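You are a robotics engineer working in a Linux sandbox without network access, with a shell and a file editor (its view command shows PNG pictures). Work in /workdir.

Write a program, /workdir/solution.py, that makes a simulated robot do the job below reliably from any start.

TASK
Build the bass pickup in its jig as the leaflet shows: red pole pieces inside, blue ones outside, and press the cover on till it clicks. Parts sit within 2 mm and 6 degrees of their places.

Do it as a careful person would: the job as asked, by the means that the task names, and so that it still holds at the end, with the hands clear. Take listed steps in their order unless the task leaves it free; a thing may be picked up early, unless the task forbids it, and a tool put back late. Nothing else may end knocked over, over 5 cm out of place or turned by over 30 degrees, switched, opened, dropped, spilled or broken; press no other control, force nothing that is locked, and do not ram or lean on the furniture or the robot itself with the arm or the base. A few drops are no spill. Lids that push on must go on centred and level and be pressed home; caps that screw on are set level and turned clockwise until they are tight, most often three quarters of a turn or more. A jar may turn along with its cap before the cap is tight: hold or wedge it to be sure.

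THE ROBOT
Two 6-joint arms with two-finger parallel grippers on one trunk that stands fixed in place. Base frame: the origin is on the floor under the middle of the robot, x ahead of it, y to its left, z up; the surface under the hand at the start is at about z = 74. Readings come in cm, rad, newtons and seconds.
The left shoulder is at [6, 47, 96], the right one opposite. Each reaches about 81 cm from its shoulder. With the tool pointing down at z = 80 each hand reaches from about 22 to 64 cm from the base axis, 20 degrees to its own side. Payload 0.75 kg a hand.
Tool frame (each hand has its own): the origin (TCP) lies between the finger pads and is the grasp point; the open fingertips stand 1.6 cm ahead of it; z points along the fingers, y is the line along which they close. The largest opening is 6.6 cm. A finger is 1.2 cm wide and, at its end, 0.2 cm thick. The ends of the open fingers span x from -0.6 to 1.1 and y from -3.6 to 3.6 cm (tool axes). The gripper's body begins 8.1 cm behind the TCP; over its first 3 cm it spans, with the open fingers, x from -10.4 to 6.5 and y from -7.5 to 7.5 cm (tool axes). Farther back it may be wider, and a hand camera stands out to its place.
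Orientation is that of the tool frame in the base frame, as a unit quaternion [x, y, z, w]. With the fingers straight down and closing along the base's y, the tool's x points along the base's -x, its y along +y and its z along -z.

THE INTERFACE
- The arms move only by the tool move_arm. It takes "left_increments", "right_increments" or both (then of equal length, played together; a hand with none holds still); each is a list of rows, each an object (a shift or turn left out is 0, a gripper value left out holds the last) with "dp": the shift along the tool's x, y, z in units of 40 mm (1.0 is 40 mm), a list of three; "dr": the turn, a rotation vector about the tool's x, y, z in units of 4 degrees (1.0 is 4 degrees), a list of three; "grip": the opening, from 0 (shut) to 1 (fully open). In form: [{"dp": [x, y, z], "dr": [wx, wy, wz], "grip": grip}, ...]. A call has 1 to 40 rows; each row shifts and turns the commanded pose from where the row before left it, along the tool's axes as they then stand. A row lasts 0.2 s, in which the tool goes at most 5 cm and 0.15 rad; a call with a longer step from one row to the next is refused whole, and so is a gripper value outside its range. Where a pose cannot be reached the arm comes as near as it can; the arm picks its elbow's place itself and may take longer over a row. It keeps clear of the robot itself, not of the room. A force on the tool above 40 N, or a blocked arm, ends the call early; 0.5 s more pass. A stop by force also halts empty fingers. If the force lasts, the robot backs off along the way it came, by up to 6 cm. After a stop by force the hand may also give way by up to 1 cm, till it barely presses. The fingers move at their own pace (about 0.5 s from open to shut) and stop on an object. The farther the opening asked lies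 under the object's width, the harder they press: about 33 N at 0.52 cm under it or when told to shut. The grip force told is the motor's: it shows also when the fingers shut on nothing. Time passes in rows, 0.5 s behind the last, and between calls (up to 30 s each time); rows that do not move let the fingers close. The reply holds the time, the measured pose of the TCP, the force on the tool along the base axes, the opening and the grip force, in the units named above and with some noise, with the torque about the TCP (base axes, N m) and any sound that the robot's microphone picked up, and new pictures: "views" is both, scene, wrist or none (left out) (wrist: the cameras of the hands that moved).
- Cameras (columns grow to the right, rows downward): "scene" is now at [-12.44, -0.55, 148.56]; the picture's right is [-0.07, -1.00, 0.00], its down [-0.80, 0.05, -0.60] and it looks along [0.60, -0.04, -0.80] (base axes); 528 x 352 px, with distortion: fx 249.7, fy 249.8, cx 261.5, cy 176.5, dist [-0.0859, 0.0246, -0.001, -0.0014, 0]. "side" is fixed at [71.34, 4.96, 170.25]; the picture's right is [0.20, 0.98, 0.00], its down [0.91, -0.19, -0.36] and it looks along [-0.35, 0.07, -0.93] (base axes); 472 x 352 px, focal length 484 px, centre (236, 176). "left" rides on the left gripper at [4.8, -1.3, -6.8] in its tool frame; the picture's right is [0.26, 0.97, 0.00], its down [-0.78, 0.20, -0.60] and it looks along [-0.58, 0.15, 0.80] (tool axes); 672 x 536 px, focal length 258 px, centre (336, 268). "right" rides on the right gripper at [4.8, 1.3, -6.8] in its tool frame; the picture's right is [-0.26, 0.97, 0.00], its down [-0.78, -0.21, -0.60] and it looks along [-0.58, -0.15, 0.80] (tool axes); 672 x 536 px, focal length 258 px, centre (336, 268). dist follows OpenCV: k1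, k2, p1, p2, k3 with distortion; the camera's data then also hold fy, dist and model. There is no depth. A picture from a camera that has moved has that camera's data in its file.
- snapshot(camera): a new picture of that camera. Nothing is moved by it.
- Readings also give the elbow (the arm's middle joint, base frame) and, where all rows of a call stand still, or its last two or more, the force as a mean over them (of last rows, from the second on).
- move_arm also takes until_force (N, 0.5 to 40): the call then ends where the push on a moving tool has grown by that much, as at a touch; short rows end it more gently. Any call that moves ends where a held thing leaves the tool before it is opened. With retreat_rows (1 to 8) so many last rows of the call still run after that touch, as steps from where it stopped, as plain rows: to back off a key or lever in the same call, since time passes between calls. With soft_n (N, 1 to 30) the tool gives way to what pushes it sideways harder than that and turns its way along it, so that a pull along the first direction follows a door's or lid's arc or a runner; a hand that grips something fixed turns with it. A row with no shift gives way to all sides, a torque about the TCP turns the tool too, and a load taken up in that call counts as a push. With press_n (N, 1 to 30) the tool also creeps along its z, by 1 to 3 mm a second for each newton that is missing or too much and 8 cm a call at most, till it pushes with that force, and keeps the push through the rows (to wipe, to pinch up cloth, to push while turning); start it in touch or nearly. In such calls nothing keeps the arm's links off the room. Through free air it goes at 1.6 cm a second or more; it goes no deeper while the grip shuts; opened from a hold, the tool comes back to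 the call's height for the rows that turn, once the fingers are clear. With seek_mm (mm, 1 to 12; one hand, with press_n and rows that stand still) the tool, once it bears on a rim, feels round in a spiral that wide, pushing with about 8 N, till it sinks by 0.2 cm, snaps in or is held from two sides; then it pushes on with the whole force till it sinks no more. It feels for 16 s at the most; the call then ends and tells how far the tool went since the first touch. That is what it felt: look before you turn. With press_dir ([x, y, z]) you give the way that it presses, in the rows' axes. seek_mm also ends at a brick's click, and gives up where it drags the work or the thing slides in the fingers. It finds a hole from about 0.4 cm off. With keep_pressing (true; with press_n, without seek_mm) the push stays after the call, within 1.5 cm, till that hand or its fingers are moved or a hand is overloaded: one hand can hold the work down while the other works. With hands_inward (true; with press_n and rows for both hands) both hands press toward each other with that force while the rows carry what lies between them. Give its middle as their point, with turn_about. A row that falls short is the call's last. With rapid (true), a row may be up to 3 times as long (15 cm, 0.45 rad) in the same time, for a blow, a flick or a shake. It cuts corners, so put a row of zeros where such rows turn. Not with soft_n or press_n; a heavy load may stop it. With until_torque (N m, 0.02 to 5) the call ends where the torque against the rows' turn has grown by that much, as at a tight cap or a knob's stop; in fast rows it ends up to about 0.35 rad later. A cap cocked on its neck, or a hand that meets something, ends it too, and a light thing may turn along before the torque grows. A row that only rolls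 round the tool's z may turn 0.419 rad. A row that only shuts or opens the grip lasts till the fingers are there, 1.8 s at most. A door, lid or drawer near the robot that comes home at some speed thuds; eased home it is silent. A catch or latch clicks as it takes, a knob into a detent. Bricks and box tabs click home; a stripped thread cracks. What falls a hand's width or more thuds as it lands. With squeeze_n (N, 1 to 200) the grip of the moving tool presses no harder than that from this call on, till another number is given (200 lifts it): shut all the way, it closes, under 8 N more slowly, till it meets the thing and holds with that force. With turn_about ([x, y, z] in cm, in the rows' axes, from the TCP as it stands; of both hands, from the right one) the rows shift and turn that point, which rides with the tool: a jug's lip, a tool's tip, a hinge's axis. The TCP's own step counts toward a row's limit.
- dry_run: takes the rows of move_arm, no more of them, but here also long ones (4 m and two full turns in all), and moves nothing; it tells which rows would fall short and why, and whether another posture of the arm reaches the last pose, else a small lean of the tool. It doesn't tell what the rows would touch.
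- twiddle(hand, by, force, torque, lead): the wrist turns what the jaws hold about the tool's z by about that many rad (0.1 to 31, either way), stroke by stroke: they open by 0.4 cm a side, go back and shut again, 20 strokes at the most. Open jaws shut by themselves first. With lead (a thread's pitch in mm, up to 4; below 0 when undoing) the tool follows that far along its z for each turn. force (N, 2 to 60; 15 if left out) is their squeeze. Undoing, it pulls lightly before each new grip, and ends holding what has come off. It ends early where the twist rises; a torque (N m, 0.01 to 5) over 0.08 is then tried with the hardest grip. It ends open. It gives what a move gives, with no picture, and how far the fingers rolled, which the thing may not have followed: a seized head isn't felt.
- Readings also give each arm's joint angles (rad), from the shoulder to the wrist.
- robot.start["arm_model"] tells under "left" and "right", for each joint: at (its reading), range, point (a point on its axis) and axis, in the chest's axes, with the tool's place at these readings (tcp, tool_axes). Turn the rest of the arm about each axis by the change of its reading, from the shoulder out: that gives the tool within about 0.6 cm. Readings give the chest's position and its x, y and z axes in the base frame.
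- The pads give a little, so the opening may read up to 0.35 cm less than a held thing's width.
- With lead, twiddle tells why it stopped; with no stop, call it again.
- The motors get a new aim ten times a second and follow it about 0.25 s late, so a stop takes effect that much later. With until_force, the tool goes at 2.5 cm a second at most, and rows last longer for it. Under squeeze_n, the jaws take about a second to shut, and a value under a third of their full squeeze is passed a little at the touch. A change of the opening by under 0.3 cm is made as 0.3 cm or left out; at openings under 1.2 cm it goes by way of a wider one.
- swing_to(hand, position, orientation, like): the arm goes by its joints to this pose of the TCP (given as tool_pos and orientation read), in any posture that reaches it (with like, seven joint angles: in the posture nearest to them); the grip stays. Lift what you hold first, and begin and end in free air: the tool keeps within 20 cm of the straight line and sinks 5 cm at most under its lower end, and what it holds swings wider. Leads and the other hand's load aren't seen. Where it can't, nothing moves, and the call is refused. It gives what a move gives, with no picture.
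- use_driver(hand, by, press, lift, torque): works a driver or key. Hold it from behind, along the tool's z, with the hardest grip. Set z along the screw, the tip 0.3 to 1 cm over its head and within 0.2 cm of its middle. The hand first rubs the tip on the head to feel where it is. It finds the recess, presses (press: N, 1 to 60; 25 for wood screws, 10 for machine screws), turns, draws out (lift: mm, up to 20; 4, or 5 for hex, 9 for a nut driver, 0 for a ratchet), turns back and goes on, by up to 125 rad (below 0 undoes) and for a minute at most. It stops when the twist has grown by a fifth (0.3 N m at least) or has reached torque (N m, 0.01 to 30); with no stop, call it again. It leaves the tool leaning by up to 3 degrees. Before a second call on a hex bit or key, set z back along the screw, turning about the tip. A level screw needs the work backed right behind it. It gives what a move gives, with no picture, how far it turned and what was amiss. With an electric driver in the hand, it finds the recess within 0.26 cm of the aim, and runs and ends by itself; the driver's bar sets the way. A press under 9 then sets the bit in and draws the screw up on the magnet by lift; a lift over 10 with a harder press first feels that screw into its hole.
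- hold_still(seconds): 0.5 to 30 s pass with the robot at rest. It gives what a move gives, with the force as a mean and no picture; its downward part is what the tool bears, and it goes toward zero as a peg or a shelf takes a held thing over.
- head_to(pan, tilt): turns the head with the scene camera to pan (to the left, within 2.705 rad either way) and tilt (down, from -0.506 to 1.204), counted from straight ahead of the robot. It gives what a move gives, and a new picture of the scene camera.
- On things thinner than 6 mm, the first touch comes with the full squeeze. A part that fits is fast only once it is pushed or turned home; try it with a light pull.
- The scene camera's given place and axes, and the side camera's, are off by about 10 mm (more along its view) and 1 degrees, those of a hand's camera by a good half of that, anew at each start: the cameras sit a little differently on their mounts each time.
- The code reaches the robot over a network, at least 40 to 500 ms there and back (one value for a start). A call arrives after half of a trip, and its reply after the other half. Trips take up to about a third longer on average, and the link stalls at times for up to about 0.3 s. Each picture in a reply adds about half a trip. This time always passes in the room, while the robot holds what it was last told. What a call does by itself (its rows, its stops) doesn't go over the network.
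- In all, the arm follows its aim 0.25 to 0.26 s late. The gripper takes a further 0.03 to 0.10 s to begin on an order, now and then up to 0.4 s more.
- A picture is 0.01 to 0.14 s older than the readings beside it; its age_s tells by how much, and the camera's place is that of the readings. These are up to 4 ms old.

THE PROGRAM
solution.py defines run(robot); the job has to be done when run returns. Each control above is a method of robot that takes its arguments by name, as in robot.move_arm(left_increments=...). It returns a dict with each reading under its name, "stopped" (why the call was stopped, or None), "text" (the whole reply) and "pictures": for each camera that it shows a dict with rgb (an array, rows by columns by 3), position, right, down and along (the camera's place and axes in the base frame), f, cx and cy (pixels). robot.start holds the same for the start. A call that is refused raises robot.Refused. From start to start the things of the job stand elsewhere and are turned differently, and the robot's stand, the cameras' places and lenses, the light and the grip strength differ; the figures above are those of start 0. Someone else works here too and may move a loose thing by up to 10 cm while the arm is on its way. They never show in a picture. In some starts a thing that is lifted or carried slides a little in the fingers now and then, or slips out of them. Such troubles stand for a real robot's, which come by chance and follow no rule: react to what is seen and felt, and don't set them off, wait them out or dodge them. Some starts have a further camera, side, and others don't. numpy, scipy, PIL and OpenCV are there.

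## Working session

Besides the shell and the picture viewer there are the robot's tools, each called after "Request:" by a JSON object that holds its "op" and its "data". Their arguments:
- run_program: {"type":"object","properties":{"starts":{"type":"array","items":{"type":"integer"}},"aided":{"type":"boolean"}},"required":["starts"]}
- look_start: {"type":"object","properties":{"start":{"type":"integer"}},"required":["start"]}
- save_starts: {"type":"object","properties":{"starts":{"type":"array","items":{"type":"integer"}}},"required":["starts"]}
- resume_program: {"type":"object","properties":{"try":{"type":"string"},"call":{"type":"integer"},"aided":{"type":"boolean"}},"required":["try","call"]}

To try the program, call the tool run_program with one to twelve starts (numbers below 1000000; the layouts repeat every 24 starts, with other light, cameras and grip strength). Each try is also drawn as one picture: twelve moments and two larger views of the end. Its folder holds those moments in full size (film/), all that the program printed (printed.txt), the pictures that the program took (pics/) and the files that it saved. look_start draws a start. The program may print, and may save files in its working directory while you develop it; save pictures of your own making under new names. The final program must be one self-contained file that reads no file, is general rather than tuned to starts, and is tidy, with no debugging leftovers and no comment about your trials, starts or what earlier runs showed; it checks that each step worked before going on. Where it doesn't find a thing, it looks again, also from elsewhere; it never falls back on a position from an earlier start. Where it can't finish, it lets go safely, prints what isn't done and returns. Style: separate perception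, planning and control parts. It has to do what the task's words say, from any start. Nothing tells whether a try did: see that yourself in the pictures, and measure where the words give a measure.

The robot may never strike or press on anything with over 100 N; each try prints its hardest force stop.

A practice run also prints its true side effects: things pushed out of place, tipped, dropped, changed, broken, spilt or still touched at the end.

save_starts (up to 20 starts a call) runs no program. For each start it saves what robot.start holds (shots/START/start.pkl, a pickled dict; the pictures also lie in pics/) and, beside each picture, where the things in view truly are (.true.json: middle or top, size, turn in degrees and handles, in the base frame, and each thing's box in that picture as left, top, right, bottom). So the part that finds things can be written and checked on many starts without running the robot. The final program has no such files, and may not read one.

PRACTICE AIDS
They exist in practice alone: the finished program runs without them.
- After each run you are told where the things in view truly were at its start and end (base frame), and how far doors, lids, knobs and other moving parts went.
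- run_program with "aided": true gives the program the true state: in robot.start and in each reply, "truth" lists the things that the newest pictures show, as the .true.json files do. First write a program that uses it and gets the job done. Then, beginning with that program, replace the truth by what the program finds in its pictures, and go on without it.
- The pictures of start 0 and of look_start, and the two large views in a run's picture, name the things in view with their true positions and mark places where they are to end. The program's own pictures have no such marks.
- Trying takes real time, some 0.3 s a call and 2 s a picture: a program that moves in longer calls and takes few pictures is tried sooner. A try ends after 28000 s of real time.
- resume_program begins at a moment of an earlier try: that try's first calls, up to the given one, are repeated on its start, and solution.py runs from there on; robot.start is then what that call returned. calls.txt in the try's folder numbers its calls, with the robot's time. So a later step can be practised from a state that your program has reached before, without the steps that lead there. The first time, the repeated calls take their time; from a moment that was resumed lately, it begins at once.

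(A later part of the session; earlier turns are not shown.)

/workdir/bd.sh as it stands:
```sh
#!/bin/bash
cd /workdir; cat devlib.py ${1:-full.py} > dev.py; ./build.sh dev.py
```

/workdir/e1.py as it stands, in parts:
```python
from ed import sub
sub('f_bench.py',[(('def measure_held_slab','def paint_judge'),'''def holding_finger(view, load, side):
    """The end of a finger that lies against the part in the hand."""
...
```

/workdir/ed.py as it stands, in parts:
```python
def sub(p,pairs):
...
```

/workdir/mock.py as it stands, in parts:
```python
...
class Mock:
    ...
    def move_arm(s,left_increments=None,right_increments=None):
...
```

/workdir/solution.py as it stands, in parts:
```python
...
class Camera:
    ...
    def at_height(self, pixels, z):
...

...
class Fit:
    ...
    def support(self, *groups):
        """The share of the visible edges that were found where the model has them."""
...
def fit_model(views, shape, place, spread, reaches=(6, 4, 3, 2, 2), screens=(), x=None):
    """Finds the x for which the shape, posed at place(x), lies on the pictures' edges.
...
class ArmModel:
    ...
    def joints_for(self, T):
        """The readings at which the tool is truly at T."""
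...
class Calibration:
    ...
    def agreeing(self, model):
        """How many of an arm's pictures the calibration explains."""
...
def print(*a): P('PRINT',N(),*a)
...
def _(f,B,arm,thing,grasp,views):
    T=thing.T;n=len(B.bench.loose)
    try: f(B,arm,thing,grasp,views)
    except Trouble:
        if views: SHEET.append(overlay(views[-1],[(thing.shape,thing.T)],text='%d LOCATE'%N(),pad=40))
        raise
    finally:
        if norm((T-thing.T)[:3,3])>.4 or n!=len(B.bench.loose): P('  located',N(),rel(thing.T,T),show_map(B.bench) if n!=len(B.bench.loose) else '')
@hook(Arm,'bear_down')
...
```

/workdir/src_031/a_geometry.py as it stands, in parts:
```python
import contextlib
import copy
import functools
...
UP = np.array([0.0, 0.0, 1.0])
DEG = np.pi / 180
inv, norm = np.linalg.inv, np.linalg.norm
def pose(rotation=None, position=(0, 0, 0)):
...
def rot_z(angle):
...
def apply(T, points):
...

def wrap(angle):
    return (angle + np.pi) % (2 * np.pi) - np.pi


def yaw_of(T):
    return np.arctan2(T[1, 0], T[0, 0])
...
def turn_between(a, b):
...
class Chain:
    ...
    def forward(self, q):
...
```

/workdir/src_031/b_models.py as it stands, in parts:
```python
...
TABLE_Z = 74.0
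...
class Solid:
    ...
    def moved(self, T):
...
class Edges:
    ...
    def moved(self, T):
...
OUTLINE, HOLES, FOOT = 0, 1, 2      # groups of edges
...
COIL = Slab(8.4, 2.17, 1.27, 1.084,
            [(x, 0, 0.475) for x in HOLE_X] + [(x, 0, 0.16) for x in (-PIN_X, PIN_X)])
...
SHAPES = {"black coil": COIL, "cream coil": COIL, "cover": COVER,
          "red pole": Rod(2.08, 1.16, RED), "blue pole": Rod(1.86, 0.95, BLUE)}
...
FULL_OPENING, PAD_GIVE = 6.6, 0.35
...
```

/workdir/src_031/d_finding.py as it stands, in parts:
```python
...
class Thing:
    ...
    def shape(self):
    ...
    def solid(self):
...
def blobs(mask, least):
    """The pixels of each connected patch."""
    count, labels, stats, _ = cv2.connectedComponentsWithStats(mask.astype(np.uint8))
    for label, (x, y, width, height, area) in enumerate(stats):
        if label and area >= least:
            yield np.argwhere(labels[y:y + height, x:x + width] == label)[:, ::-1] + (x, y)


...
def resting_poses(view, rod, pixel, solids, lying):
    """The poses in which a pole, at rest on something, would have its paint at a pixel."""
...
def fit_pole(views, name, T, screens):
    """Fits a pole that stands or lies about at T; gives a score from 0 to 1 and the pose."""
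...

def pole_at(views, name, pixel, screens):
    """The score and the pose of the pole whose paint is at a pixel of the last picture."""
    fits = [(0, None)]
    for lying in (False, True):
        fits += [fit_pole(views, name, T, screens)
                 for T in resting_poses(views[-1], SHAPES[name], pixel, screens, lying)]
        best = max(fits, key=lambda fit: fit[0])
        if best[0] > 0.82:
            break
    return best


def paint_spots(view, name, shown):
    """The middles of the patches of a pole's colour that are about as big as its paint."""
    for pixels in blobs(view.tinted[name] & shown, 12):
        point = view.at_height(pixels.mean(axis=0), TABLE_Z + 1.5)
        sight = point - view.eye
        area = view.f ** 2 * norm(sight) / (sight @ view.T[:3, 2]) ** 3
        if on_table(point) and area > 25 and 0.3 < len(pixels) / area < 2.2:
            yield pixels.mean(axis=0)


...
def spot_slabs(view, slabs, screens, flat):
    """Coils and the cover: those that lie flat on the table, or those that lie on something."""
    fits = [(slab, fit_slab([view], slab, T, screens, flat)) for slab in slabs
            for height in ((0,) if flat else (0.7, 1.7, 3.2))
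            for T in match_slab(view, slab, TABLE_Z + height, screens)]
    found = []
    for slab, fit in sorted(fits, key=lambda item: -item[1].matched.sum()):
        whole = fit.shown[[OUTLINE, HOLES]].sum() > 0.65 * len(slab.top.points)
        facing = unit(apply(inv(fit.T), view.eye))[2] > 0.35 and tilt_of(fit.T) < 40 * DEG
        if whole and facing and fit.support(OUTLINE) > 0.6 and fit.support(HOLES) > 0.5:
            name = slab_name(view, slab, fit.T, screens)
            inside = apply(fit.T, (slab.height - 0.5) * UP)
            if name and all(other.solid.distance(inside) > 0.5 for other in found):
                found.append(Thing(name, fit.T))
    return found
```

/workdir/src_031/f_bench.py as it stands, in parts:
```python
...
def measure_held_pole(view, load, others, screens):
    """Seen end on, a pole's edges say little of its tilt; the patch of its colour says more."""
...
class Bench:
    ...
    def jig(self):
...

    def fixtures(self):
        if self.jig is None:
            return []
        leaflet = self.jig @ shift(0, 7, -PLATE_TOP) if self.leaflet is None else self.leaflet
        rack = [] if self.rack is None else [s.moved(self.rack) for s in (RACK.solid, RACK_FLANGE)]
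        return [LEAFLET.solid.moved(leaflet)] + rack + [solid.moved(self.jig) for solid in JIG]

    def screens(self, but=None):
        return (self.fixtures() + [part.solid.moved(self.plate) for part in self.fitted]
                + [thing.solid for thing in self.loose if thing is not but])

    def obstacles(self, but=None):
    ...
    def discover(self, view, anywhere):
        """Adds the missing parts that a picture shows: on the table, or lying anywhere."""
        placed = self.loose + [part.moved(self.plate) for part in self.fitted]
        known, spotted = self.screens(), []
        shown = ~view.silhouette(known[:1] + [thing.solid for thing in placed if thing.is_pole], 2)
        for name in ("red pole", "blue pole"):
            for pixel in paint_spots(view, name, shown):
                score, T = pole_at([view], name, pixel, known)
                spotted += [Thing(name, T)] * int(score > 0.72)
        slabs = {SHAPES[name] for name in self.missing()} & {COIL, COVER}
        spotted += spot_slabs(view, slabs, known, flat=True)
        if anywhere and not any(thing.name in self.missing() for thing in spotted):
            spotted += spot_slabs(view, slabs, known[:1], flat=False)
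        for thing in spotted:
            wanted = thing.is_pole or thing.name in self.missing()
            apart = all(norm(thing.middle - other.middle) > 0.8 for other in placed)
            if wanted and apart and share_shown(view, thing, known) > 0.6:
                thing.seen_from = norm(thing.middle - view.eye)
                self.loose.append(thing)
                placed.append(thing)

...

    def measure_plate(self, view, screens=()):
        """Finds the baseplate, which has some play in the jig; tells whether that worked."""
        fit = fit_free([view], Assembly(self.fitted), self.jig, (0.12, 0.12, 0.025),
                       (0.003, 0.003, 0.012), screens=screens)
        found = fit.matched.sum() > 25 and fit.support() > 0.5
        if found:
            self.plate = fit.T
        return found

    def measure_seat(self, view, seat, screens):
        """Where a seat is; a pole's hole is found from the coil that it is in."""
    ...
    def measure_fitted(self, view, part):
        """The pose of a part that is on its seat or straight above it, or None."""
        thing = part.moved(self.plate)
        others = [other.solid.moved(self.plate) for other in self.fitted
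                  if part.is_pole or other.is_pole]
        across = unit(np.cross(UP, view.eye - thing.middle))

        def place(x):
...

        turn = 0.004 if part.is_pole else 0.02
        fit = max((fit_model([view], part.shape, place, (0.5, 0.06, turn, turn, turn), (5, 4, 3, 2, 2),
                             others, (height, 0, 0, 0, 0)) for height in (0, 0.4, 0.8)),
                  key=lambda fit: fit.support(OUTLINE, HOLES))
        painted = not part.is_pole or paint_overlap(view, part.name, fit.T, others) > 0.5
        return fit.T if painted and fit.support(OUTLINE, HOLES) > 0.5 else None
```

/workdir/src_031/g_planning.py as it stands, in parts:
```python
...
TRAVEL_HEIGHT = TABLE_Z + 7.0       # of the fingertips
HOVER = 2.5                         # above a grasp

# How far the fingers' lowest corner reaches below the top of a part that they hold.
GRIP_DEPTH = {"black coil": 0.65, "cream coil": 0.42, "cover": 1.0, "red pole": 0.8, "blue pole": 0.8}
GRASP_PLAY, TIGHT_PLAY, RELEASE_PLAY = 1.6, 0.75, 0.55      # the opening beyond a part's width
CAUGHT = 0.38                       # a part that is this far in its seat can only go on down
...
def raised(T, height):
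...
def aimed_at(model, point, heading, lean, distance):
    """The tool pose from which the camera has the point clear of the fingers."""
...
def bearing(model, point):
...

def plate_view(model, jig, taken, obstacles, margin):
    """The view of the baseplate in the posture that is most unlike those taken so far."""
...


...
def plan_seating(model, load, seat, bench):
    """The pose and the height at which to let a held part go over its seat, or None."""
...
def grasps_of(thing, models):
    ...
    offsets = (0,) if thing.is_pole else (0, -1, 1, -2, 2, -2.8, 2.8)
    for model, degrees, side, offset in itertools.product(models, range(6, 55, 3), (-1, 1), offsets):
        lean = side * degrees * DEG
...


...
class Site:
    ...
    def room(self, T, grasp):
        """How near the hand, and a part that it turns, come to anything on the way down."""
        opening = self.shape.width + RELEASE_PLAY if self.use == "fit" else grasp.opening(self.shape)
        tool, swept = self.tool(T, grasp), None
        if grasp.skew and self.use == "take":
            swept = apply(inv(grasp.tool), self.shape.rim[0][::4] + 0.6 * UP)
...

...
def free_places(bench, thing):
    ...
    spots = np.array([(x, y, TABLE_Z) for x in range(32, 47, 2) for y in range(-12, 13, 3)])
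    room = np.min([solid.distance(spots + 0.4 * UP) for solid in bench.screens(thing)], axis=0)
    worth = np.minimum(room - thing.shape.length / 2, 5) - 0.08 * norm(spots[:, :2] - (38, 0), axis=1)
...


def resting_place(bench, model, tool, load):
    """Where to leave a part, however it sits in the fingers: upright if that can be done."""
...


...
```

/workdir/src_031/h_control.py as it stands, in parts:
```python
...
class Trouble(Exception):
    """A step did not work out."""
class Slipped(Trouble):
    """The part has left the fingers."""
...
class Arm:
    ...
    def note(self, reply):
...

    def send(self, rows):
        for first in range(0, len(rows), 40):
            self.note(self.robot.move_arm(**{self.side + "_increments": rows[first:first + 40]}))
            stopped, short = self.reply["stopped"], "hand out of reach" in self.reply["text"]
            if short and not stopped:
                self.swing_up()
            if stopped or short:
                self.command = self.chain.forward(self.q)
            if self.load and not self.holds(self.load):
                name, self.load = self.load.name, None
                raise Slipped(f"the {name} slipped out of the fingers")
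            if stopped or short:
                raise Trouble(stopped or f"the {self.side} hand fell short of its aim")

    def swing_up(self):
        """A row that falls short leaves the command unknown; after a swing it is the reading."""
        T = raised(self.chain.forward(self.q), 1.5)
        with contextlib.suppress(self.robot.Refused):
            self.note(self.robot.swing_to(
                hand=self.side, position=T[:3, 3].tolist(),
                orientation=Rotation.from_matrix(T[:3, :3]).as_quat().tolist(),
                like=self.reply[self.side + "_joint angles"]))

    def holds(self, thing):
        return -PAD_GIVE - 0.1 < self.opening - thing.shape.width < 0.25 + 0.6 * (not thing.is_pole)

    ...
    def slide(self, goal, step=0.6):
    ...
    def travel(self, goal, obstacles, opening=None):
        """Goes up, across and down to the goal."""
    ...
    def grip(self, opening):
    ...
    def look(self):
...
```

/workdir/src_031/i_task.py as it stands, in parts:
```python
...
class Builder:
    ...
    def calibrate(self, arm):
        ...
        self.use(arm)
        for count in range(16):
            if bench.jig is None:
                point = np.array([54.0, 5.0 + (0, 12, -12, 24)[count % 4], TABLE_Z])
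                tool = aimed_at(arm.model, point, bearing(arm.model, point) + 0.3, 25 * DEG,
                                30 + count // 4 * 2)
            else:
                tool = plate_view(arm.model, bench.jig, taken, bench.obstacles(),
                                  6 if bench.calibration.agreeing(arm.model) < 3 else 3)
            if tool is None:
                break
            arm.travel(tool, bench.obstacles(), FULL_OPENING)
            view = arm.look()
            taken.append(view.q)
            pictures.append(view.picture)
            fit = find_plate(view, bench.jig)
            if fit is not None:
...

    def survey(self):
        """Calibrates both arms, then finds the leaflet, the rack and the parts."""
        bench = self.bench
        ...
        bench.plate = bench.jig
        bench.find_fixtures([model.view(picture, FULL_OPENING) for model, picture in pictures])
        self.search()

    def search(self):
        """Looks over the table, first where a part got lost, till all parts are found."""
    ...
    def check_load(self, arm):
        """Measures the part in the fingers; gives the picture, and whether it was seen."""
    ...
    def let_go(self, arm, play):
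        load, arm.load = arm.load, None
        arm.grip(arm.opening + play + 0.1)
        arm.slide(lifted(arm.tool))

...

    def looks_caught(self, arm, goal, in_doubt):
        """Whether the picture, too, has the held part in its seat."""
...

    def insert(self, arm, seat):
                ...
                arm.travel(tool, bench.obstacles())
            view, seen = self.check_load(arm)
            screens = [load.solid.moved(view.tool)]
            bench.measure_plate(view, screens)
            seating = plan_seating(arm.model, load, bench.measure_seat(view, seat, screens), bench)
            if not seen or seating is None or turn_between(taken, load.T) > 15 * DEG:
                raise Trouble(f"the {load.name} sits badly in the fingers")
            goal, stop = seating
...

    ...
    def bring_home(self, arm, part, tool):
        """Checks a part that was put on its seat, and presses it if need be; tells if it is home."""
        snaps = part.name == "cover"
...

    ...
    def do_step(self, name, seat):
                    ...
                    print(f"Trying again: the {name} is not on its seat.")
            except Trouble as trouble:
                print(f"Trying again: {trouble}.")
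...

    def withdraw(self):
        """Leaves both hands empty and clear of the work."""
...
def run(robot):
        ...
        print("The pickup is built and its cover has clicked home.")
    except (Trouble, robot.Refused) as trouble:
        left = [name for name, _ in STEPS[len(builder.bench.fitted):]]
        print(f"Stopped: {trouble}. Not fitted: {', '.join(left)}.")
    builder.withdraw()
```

View /workdir/pics/a.png

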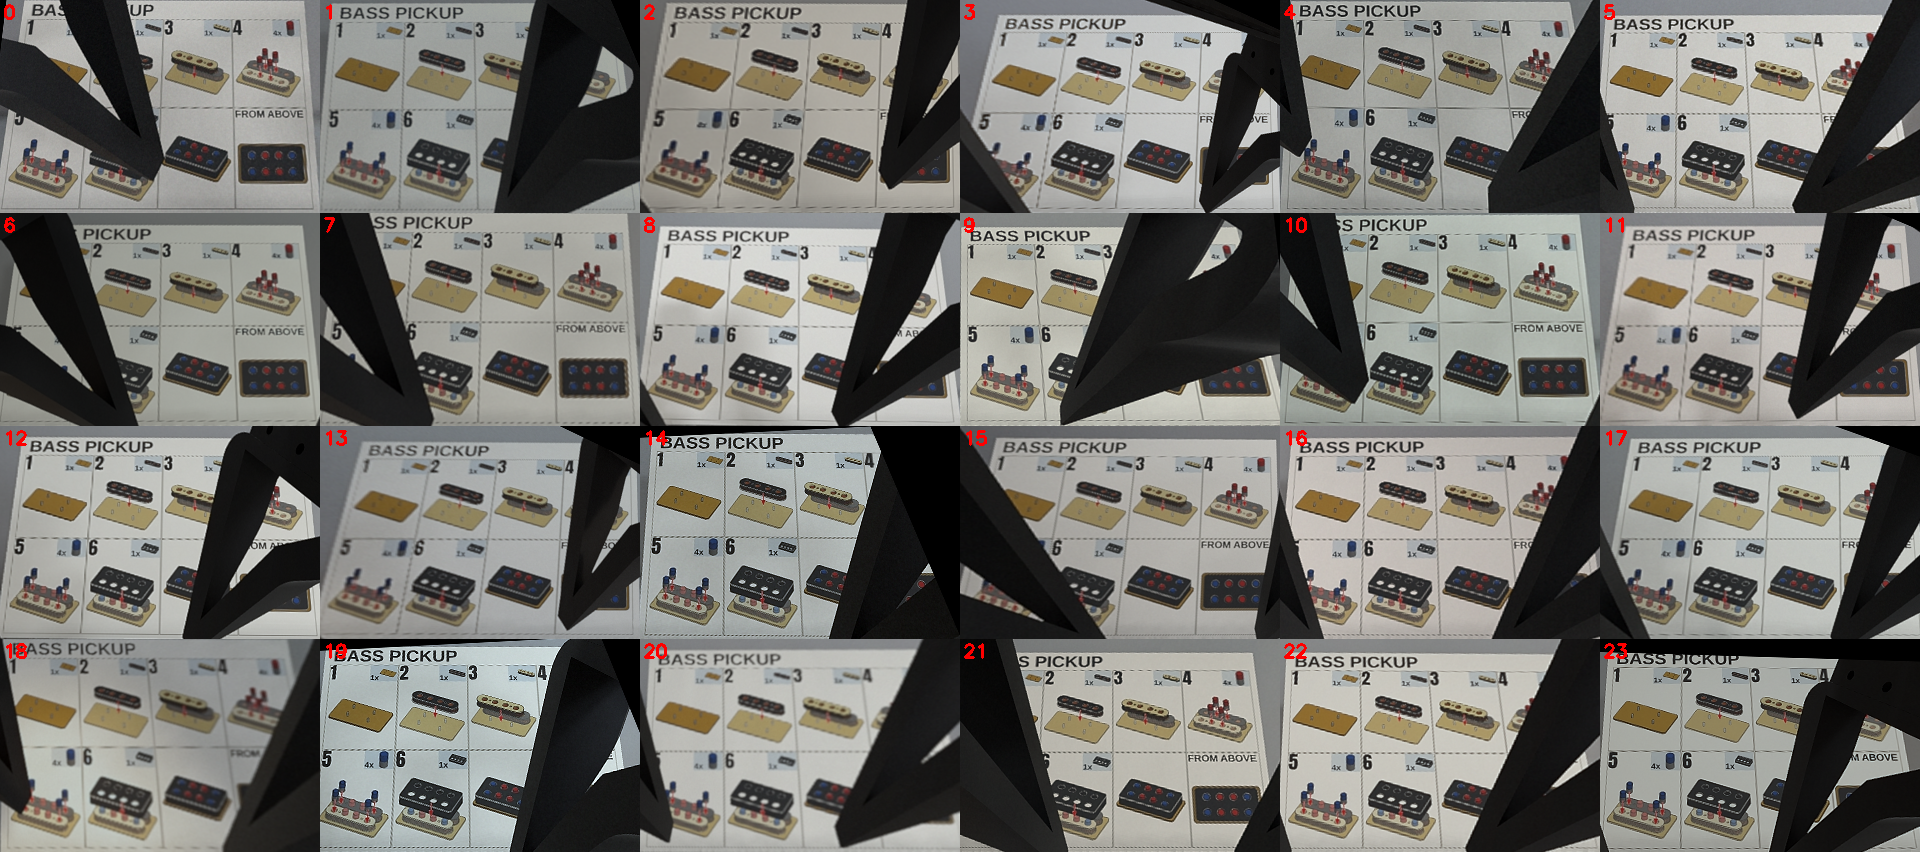

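```bash
cd /workdir && python3 - <<'EOF'
from ed import sub
sub('a_geometry.py',[('import contextlib\n','''"""Builds the bass pickup in its jig: two coils, eight pole pieces and the cover.

Perception fits models of the parts to the hand cameras' pictures. It first finds out where the
hands truly are, from many views of the bare baseplate, and then keeps a map of the bench.
Planning picks the arm, the grasp and the route for each part, by way of the open table where no
single grasp will do. Control moves the soft joints so that the tool gets where it is sent.
The job works through the leaflet's steps, and checks each part on its seat before the next.
"""

import contextlib
''')])
sub('b_models.py',[('\n\n# =====','\n\n# =====')])
sub('d_finding.py',[(('def pole_at(','def paint_spots('),'''def pole_at(views, name, pixel, screens):
    """The score and the pose of the pole whose paint is at a pixel of the last picture.

    From afar, a pole that stands looks much like one that lies, and is the likelier of the two.
    """
    def best(lying):
        return max((fit_pole(views, name, T, screens)
                    for T in resting_poses(views[-1], SHAPES[name], pixel, screens, lying)),
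                   key=lambda fit: fit[0], default=(0, None))

    standing = best(False)
    if standing[0] > 0.82:
        return standing
    lying = best(True)
    distance = norm(views[-1].at_height(pixel, TABLE_Z) - views[-1].eye)
    return lying if lying[0] > standing[0] + 0.004 * distance else standing


'''),
("        if whole and facing and fit.support(OUTLINE) > 0.6 and fit.support(HOLES) > 0.5:\n",
 "        clear = fit.support(OUTLINE) > 0.6 and fit.support(HOLES) > (0.7 if flat else 0.55)\n        if whole and facing and clear:\n")])
sub('f_bench.py',[('''    def fixtures(self):
        if self.jig is None:''','''    def fixtures(self):
        """The leaflet, the rack and the jig. A leaflet not yet found is taken to stand close."""
        if self.jig is None:'''),
('''    def screens(self, but=None):
        return (self.fixtures() + [part.solid.moved(self.plate) for part in self.fitted]
                + [thing.solid for thing in self.loose if thing is not but])
''','''    def parts(self):
        """All known parts that are not in a hand, in the base frame."""
        return [part.moved(self.plate) for part in self.fitted] + self.loose

    def screens(self, but=None):
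        return self.fixtures() + [thing.solid for thing in self.parts() if thing is not but]
'''),
('''        placed = self.loose + [part.moved(self.plate) for part in self.fitted]
        known, spotted = self.screens(), []
''','''        placed, known, spotted = self.parts(), self.screens(), []
'''),
(('''        placed = self.loose + [part.moved(self.plate) for part in self.fitted]
        return measure_held_pole(''','    def measure_plate'),'''        alike = [part.shape.paint.moved(part.T) for part in self.parts() if part.name == load.name]
        coils = [part.solid for part in self.parts() if part.shape is COIL]
        return measure_held_pole(view, load, alike, coils)

'''),
(('''        fit = max((fit_model([view], part.shape, place,''','        painted = not part'),'''        fits = [fit_model([view], part.shape, place, (0.5, 0.06, turn, turn, turn),
                          (5, 4, 3, 2, 2), others, (height, 0, 0, 0, 0)) for height in (0, 0.4, 0.8)]
        fit = max(fits, key=lambda fit: fit.support(OUTLINE, HOLES))
'''.replace('''(0.5, 0.06, turn, turn, turn),
                          (5, 4, 3, 2, 2), others, (height, 0, 0, 0, 0)) for height in (0, 0.4, 0.8)]''','''(0.5, 0.06, turn, turn, turn),
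                          (5, 4, 3, 2, 2), others, (height, 0, 0, 0, 0))
                for height in (0, 0.4, 0.8)]'''))])
sub('g_planning.py',[('''GRIP_DEPTH = {"black coil": 0.65, "cream coil": 0.42, "cover": 1.0, "red pole": 0.8, "blue pole": 0.8}''',
'''GRIP_DEPTH = {"black coil": 0.65, "cream coil": 0.42, "cover": 1.0,
              "red pole": 0.8, "blue pole": 0.8}'''),
('''    for model, degrees, side, offset in itertools.product(models, range(6, 55, 3), (-1, 1), offsets):''',
'''    angles = range(6, 55, 3)
    for model, degrees, side, offset in itertools.product(models, angles, (-1, 1), offsets):'''),
('''        opening = self.shape.width + RELEASE_PLAY if self.use == "fit" else grasp.opening(self.shape)
        tool, swept = self.tool(T, grasp), None
''','''        tool, opening, swept = self.tool(T, grasp), grasp.opening(self.shape), None
        if self.use == "fit":
            opening = self.shape.width + RELEASE_PLAY
'''),
(('''    room = np.min([solid.distance(spots + 0.4 * UP)''','def resting_place('),'''    solids = bench.screens(thing)
    room = np.min([solid.distance(spots + 0.4 * UP) for solid in solids], axis=0)
    aside = norm(spots[:, :2] - spots[:, :2].mean(axis=0) + (1, 0), axis=1)
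    worth = np.minimum(room - thing.shape.length / 2, 5) - 0.08 * aside
    outline = [0.5 * UP] if thing.is_pole else thing.shape.solid.outline(0.5)
    for k in np.argsort(-worth)[:12:2]:
        for yaw in (0,) if thing.is_pole else (90, 60, 120, 30, 150, 0):
            T = pose(rot_z(yaw * DEG), spots[k])
            if min(solid.distance(apply(T, outline)).min() for solid in solids) > 1.5:
                yield T


'''.replace("spots[:, :2].mean(axis=0) + (1, 0)","HANDOVER")),
('''HOVER = 2.5                         # above a grasp
''','''HOVER = 2.5                         # above a grasp
HANDOVER = (38, 0)                  # where both hands reach the table most easily
'''),
('''def plate_view(''','''def sweep_view(model, count):
    """The count-th of a series of high views along the table, in search of the baseplate."""
    point = np.array([(54.0, 40.0)[count // 5 % 2], (5, 17, -7, 29, -19)[count % 5], TABLE_Z])
    return aimed_at(model, point, bearing(model, point) + 0.3, 25 * DEG, 30 + count // 10 * 4)


def plate_view(''')])
sub('h_control.py',[(('    def send(self, rows):','    def swing_up'),'''    def send(self, rows):
        """Plays the rows. Raises Trouble if they are cut short or the load is lost."""
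        for first in range(0, len(rows), 40):
            fault = self.play(rows[first:first + 40])
            if fault:
                self.command = self.chain.forward(self.q)
            if self.load and not self.holds(self.load):
                name, self.load = self.load.name, None
                raise Slipped(f"the {name} slipped out of the fingers")
            if fault:
                raise Trouble(fault)

    def play(self, rows):
        """One call to the robot; gives what went wrong in it, if anything."""
        try:
            self.note(self.robot.move_arm(**{self.side + "_increments": rows}))
        except self.robot.Refused as refusal:
            self.swing_up()
            return f"a move was refused ({refusal})"
        if not self.reply["stopped"] and "hand out of reach" in self.reply["text"]:
            self.swing_up()
            return f"the {self.side} hand fell short of its aim"
        return self.reply["stopped"]

''')])
sub('i_task.py',[(('        for count in range(16):\n            if bench.jig is None:','            view = arm.look()\n            taken'),'''        for count in range(16):
            if bench.jig is None:
                tool = sweep_view(arm.model, count)
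            else:
                tool = plate_view(arm.model, bench.jig, taken, bench.obstacles(),
                                  6 if bench.calibration.agreeing(arm.model) < 3 else 3)
            if tool is None:
                break
            try:
                arm.travel(tool, bench.obstacles(), FULL_OPENING)
            except Trouble as trouble:
                print(f"Trying another view: {trouble}.")
                taken.append(arm.model.joints_for(tool))
                continue
'''),
('''        """Calibrates both arms, then finds the leaflet, the rack and the parts."""''','''        """Calibrates both arms, and finds the jig, the leaflet and the rack."""'''),
('''for model, picture in pictures])
        self.search()
''','''for model, picture in pictures])
'''),
('''    def looks_caught(''','''    def check_seat(self, arm, seat):
        """Measures the held part and its seat, if need be a second time from higher up."""
        bench, load = self.bench, arm.load
        for rise in (0, 2.0):
            if rise:
                arm.slide(raised(arm.tool, rise))
            view, seen = self.check_load(arm)
            screens = [load.solid.moved(view.tool)]
            if seen and bench.measure_plate(view, screens):
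                return bench.measure_seat(view, seat, screens)
        raise Trouble(f"the {'baseplate' if seen else load.name} is not seen where it should be")

    def looks_caught('''),
(('''            view, seen = self.check_load(arm)
            screens = [load.solid.moved(view.tool)]
            bench.measure_plate''','                raise Trouble(f"the {load.name} sits badly'),'''            seating = plan_seating(arm.model, load, self.check_seat(arm, seat), bench)
            if seating is None or turn_between(taken, load.T) > 15 * DEG:
'''),
('"""Checks a part that was put on its seat, and presses it if need be; tells if it is home."""','"""Checks a part that was put on its seat, presses it if need be; tells if it is home."""'),
('    except (Trouble, robot.Refused) as trouble:','    except Trouble as trouble:'),
('''    builder.withdraw()''','''    finally:
        builder.withdraw()'''),
])
EOF
cat > build.sh <<'EOF'
#!/bin/bash
# usage: build.sh [extra dev file]
cd /workdir; python3 - $1 <<'PY'
import sys,glob,ast
s='\n\n\n'.join(open(f).read().strip('\n') for f in sorted(glob.glob('src/[a-z]_*.py')))+'\n'
s+=''.join(open(f).read() for f in sys.argv[1:]);ast.parse(s);open('solution.py','w').write(s)
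PY
EOF
./build.sh; awk 'length>100{print FILENAME": "FNR": "length}' solution.py; python3 - <<'EOF'
import ast,re,collections
s=open('/workdir/solution.py').read();t=ast.parse(s)
defs=[n.name for n in ast.walk(t) if isinstance(n,(ast.FunctionDef,ast.ClassDef))]
for n in t.body:
    if isinstance(n,ast.Assign): defs+=[x.id for tg in n.targets for x in ast.walk(tg) if isinstance(x,ast.Name)]
    if isinstance(n,(ast.Import,ast.ImportFrom)): defs+=[a.asname or a.name for a in n.names]
use=collections.Counter([n.id for n in ast.walk(t) if isinstance(n,ast.Name) and isinstance(n.ctx,ast.Load)]+[n.attr for n in ast.walk(t) if isinstance(n,ast.Attribute) and isinstance(n.ctx,ast.Load)])
print([d for d in defs if not use[d] and not d.startswith('__')])
print({n.attr for n in ast.walk(t) if isinstance(n,ast.Attribute) and isinstance(n.ctx,ast.Store) and not use[n.attr]})
for f in ast.walk(t):
    if isinstance(f,ast.FunctionDef):
        st={n.id for n in ast.walk(f) if isinstance(n,ast.Name) and isinstance(n.ctx,ast.Store)}|{a.arg for a in f.args.args}
        ld={n.id for n in ast.walk(f) if isinstance(n,ast.Name) and isinstance(n.ctx,ast.Load)}
        if st-ld-{'_','self','cls'}: print(f.name,st-ld-{'_','self','cls'})
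EOF
cat mall.sh; wc -l solution.py
```

```text
solution.py: 1154: 106
solution.py: 1188: 103
solution.py: 1205: 102
solution.py: 1456: 101
solution.py: 1513: 101
solution.py: 1570: 102
solution.py: 1574: 102
solution.py: 2151: 101
['wrap', 'run']
set()
blobs {'count'}
edges {'eye'}
let_go {'load'}
#!/bin/bash
# mall.sh "slips seed" layouts...
cd /workdir; A=$1; shift
printf '%s\n' "$@" | NP=${NP:-4} xargs -P2 -I{} sh -c "timeout ${TO:-120} ./mk.sh {} $A > mocks/out_{}.txt"; for i in "$@"; do grep -v "is built\|^added" mocks/out_$i.txt | cut -c1-200; [ -s mocks/out_$i.txt ] || echo $i TIMEOUT; done
2236 solution.pyTraceback (most recent call last):
  File "<stdin>", line 13, in <module>
  File "/workdir/ed.py", line 8, in sub
    assert a in s,(p,a);s=s.replace(a,b,1)
           ^^^^^^
AssertionError: ('/workdir/src/b_models.py', '\n\n# =====')
```

```bash
cd /workdir && python3 - <<'EOF'
from ed import sub
sub('a_geometry.py',[('''def wrap(angle):
    return (angle + np.pi) % (2 * np.pi) - np.pi


''','')])
sub('d_finding.py',[(('def pole_at(','def paint_spots('),'''def pole_at(views, name, pixel, screens):
    """The score and the pose of the pole whose paint is at a pixel of the last picture.

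    From afar, a pole that stands looks much like one that lies, and is the likelier of the two.
    """
    def best(lying):
        return max((fit_pole(views, name, T, screens)
                    for T in resting_poses(views[-1], SHAPES[name], pixel, screens, lying)),
                   key=lambda fit: fit[0], default=(0, None))

    standing = best(False)
    if standing[0] > 0.82:
        return standing
    lying = best(True)
    distance = norm(views[-1].at_height(pixel, TABLE_Z) - views[-1].eye)
    return lying if lying[0] > standing[0] + 0.004 * distance else standing


'''),
("    count, labels, stats, _ = cv2","    _, labels, stats, _ = cv2"),
("        if whole and facing and fit.support(OUTLINE) > 0.6 and fit.support(HOLES) > 0.5:\n",
 "        clear = fit.support(OUTLINE) > 0.6 and fit.support(HOLES) > (0.7 if flat else 0.55)\n        if whole and facing and clear:\n")])
sub('f_bench.py',[('''    def fixtures(self):
        if self.jig is None:''','''    def fixtures(self):
        """The leaflet, the rack and the jig. A leaflet not yet found is taken to stand close."""
        if self.jig is None:'''),
('''    def screens(self, but=None):
        return (self.fixtures() + [part.solid.moved(self.plate) for part in self.fitted]
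                + [thing.solid for thing in self.loose if thing is not but])
''','''    def parts(self):
        """All known parts that are not in a hand, in the base frame."""
        return [part.moved(self.plate) for part in self.fitted] + self.loose

    def screens(self, but=None):
        return self.fixtures() + [thing.solid for thing in self.parts() if thing is not but]
'''),
('''        placed = self.loose + [part.moved(self.plate) for part in self.fitted]
        known, spotted = self.screens(), []
''','''        placed, known, spotted = self.parts(), self.screens(), []
'''),
(('''        placed = self.loose + [part.moved(self.plate) for part in self.fitted]
        return measure_held_pole(''','    def measure_plate'),'''        alike = [part.shape.paint.moved(part.T) for part in self.parts() if part.name == load.name]
        coils = [part.solid for part in self.parts() if part.shape is COIL]
        return measure_held_pole(view, load, alike, coils)

'''),
(('''        fit = max((fit_model([view], part.shape, place,''','        painted = not part'),'''        fits = [fit_model([view], part.shape, place, (0.5, 0.06, turn, turn, turn),
                          (5, 4, 3, 2, 2), others, (height, 0, 0, 0, 0))
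                for height in (0, 0.4, 0.8)]
        fit = max(fits, key=lambda fit: fit.support(OUTLINE, HOLES))
''')])
sub('g_planning.py',[('''GRIP_DEPTH = {"black coil": 0.65, "cream coil": 0.42, "cover": 1.0, "red pole": 0.8, "blue pole": 0.8}''',
'''GRIP_DEPTH = {"black coil": 0.65, "cream coil": 0.42, "cover": 1.0,
              "red pole": 0.8, "blue pole": 0.8}'''),
('''    for model, degrees, side, offset in itertools.product(models, range(6, 55, 3), (-1, 1), offsets):''',
'''    angles = range(6, 55, 3)
    for model, degrees, side, offset in itertools.product(models, angles, (-1, 1), offsets):'''),
('''        opening = self.shape.width + RELEASE_PLAY if self.use == "fit" else grasp.opening(self.shape)
        tool, swept = self.tool(T, grasp), None
''','''        tool, opening, swept = self.tool(T, grasp), grasp.opening(self.shape), None
        if self.use == "fit":
            opening = self.shape.width + RELEASE_PLAY
'''),
(('''    room = np.min([solid.distance(spots + 0.4 * UP)''','def resting_place('),'''    solids = bench.screens(thing)
    room = np.min([solid.distance(spots + 0.4 * UP) for solid in solids], axis=0)
    aside = norm(spots[:, :2] - HANDOVER, axis=1)
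    worth = np.minimum(room - thing.shape.length / 2, 5) - 0.08 * aside
    outline = [0.5 * UP] if thing.is_pole else thing.shape.solid.outline(0.5)
    for k in np.argsort(-worth)[:12:2]:
        for yaw in (0,) if thing.is_pole else (90, 60, 120, 30, 150, 0):
            T = pose(rot_z(yaw * DEG), spots[k])
            if min(solid.distance(apply(T, outline)).min() for solid in solids) > 1.5:
                yield T


'''),
('''HOVER = 2.5                         # above a grasp
''','''HOVER = 2.5                         # above a grasp
HANDOVER = (38, 0)                  # where both hands reach the table most easily
'''),
('''def plate_view(''','''def sweep_view(model, count):
    """The count-th of a series of high views along the table, in search of the baseplate."""
    point = np.array([(54.0, 40.0)[count // 5 % 2], (5, 17, -7, 29, -19)[count % 5], TABLE_Z])
    return aimed_at(model, point, bearing(model, point) + 0.3, 25 * DEG, 30 + count // 10 * 4)


def plate_view(''')])
sub('h_control.py',[(('    def send(self, rows):','    def swing_up'),'''    def send(self, rows):
        """Plays the rows. Raises Trouble if they are cut short or the load is lost."""
        for first in range(0, len(rows), 40):
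            fault = self.play(rows[first:first + 40])
            if fault:
                self.command = self.chain.forward(self.q)
            if self.load and not self.holds(self.load):
                name, self.load = self.load.name, None
                raise Slipped(f"the {name} slipped out of the fingers")
            if fault:
                raise Trouble(fault)

    def play(self, rows):
        """One call to the robot; gives what went wrong in it, if anything."""
        try:
            self.note(self.robot.move_arm(**{self.side + "_increments": rows}))
        except self.robot.Refused as refusal:
            self.swing_up()
            return f"a move was refused ({refusal})"
        if not self.reply["stopped"] and "hand out of reach" in self.reply["text"]:
            self.swing_up()
            return f"the {self.side} hand fell short of its aim"
        return self.reply["stopped"]

''')])
sub('i_task.py',[(('        for count in range(16):\n            if bench.jig is None:','            view = arm.look()\n            taken'),'''        for count in range(16):
            if bench.jig is None:
                tool = sweep_view(arm.model, count)
            else:
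                tool = plate_view(arm.model, bench.jig, taken, bench.obstacles(),
                                  6 if bench.calibration.agreeing(arm.model) < 3 else 3)
            if tool is None:
                break
            try:
                arm.travel(tool, bench.obstacles(), FULL_OPENING)
            except Trouble as trouble:
                print(f"Trying another view: {trouble}.")
                taken.append(arm.model.joints_for(tool))
                continue
'''),
('''        """Calibrates both arms, then finds the leaflet, the rack and the parts."""''','''        """Calibrates both arms, and finds the jig, the leaflet and the rack."""'''),
('''for model, picture in pictures])
        self.search()
''','''for model, picture in pictures])
'''),
("        load, arm.load = arm.load, None\n        arm.grip(arm.opening + play","        arm.load = None\n        arm.grip(arm.opening + play"),
('''    def looks_caught(''','''    def check_seat(self, arm, seat):
        """Measures the held part and its seat, if need be a second time from higher up."""
        bench, load = self.bench, arm.load
        for rise in (0, 2.0):
            if rise:
                arm.slide(raised(arm.tool, rise))
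            view, seen = self.check_load(arm)
            screens = [load.solid.moved(view.tool)]
            if seen and bench.measure_plate(view, screens):
                return bench.measure_seat(view, seat, screens)
        raise Trouble(f"the {'baseplate' if seen else load.name} is not seen where it should be")

    def looks_caught('''),
(('''            view, seen = self.check_load(arm)
            screens = [load.solid.moved(view.tool)]
            bench.measure_plate''','                raise Trouble(f"the {load.name} sits badly'),'''            seating = plan_seating(arm.model, load, self.check_seat(arm, seat), bench)
            if seating is None or turn_between(taken, load.T) > 15 * DEG:
'''),
('"""Checks a part that was put on its seat, and presses it if need be; tells if it is home."""','"""Checks a part that was put on its seat, presses it if need be; tells if it is home."""'),
('    except (Trouble, robot.Refused) as trouble:','    except Trouble as trouble:'),
('''    builder.withdraw()''','''    finally:
        builder.withdraw()'''),
])
EOF
./build.sh; awk 'length>100{print FILENAME": "FNR": "length}' solution.py; grep -n "wrap(" devlib.py mock.py full.py; cat mk.sh; TO=280 ./mall.sh "" 1 17
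```

```text
#!/bin/bash
# mk.sh layout [slips seed]
d=/workdir/mocks/$1${3:+_$3}; mkdir -p $d; cd $d; python3 /workdir/mock.py "$@" 2>&1 | tail -8; grep -E "PRINT|MOCK" dev.txt | cut -c1-120 | sed 's/Trying again: //' | head -${NP:-8}
Traceback (most recent call last):
  File "/workdir/mock.py", line 123, in <module>
    run(R);sys.stdout.write('%d seated %d click %s t %.0f cpu %.0f hits %s\n'%(n,len(R.seated),R.clicked,R.t,time.process_time(),sorted(R.hits)))
                                                                                                             ^^^^
NameError: name 'time' is not defined. Did you forget to import 'time'?
Traceback (most recent call last):
  File "/workdir/mock.py", line 123, in <module>
    run(R);sys.stdout.write('%d seated %d click %s t %.0f cpu %.0f hits %s\n'%(n,len(R.seated),R.clicked,R.t,time.process_time(),sorted(R.hits)))
                                                                                                             ^^^^
NameError: name 'time' is not defined. Did you forget to import 'time'?
```

```bash
cd /workdir && ./bd.sh && TO=280 ./mall.sh "" 1 17; TO=280 ./mall.sh "0.01 1" 4 9
```

```text
1 seated 11 click True t 815 cpu 35 hits []
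17 seated 11 click True t 834 cpu 42 hits []
4 TIMEOUT
9 seated 5 click False t 820 cpu 48 hits ['red pole@[38.00  1.00]']
MOCK dropped black coil [52.94 -0.92 76.60]
PRINT 86 the black coil is not on its seat.
MOCK dropped cream coil [42.92 -2.89 74.00]
PRINT 151 the cream coil slipped out of the fingers.
```

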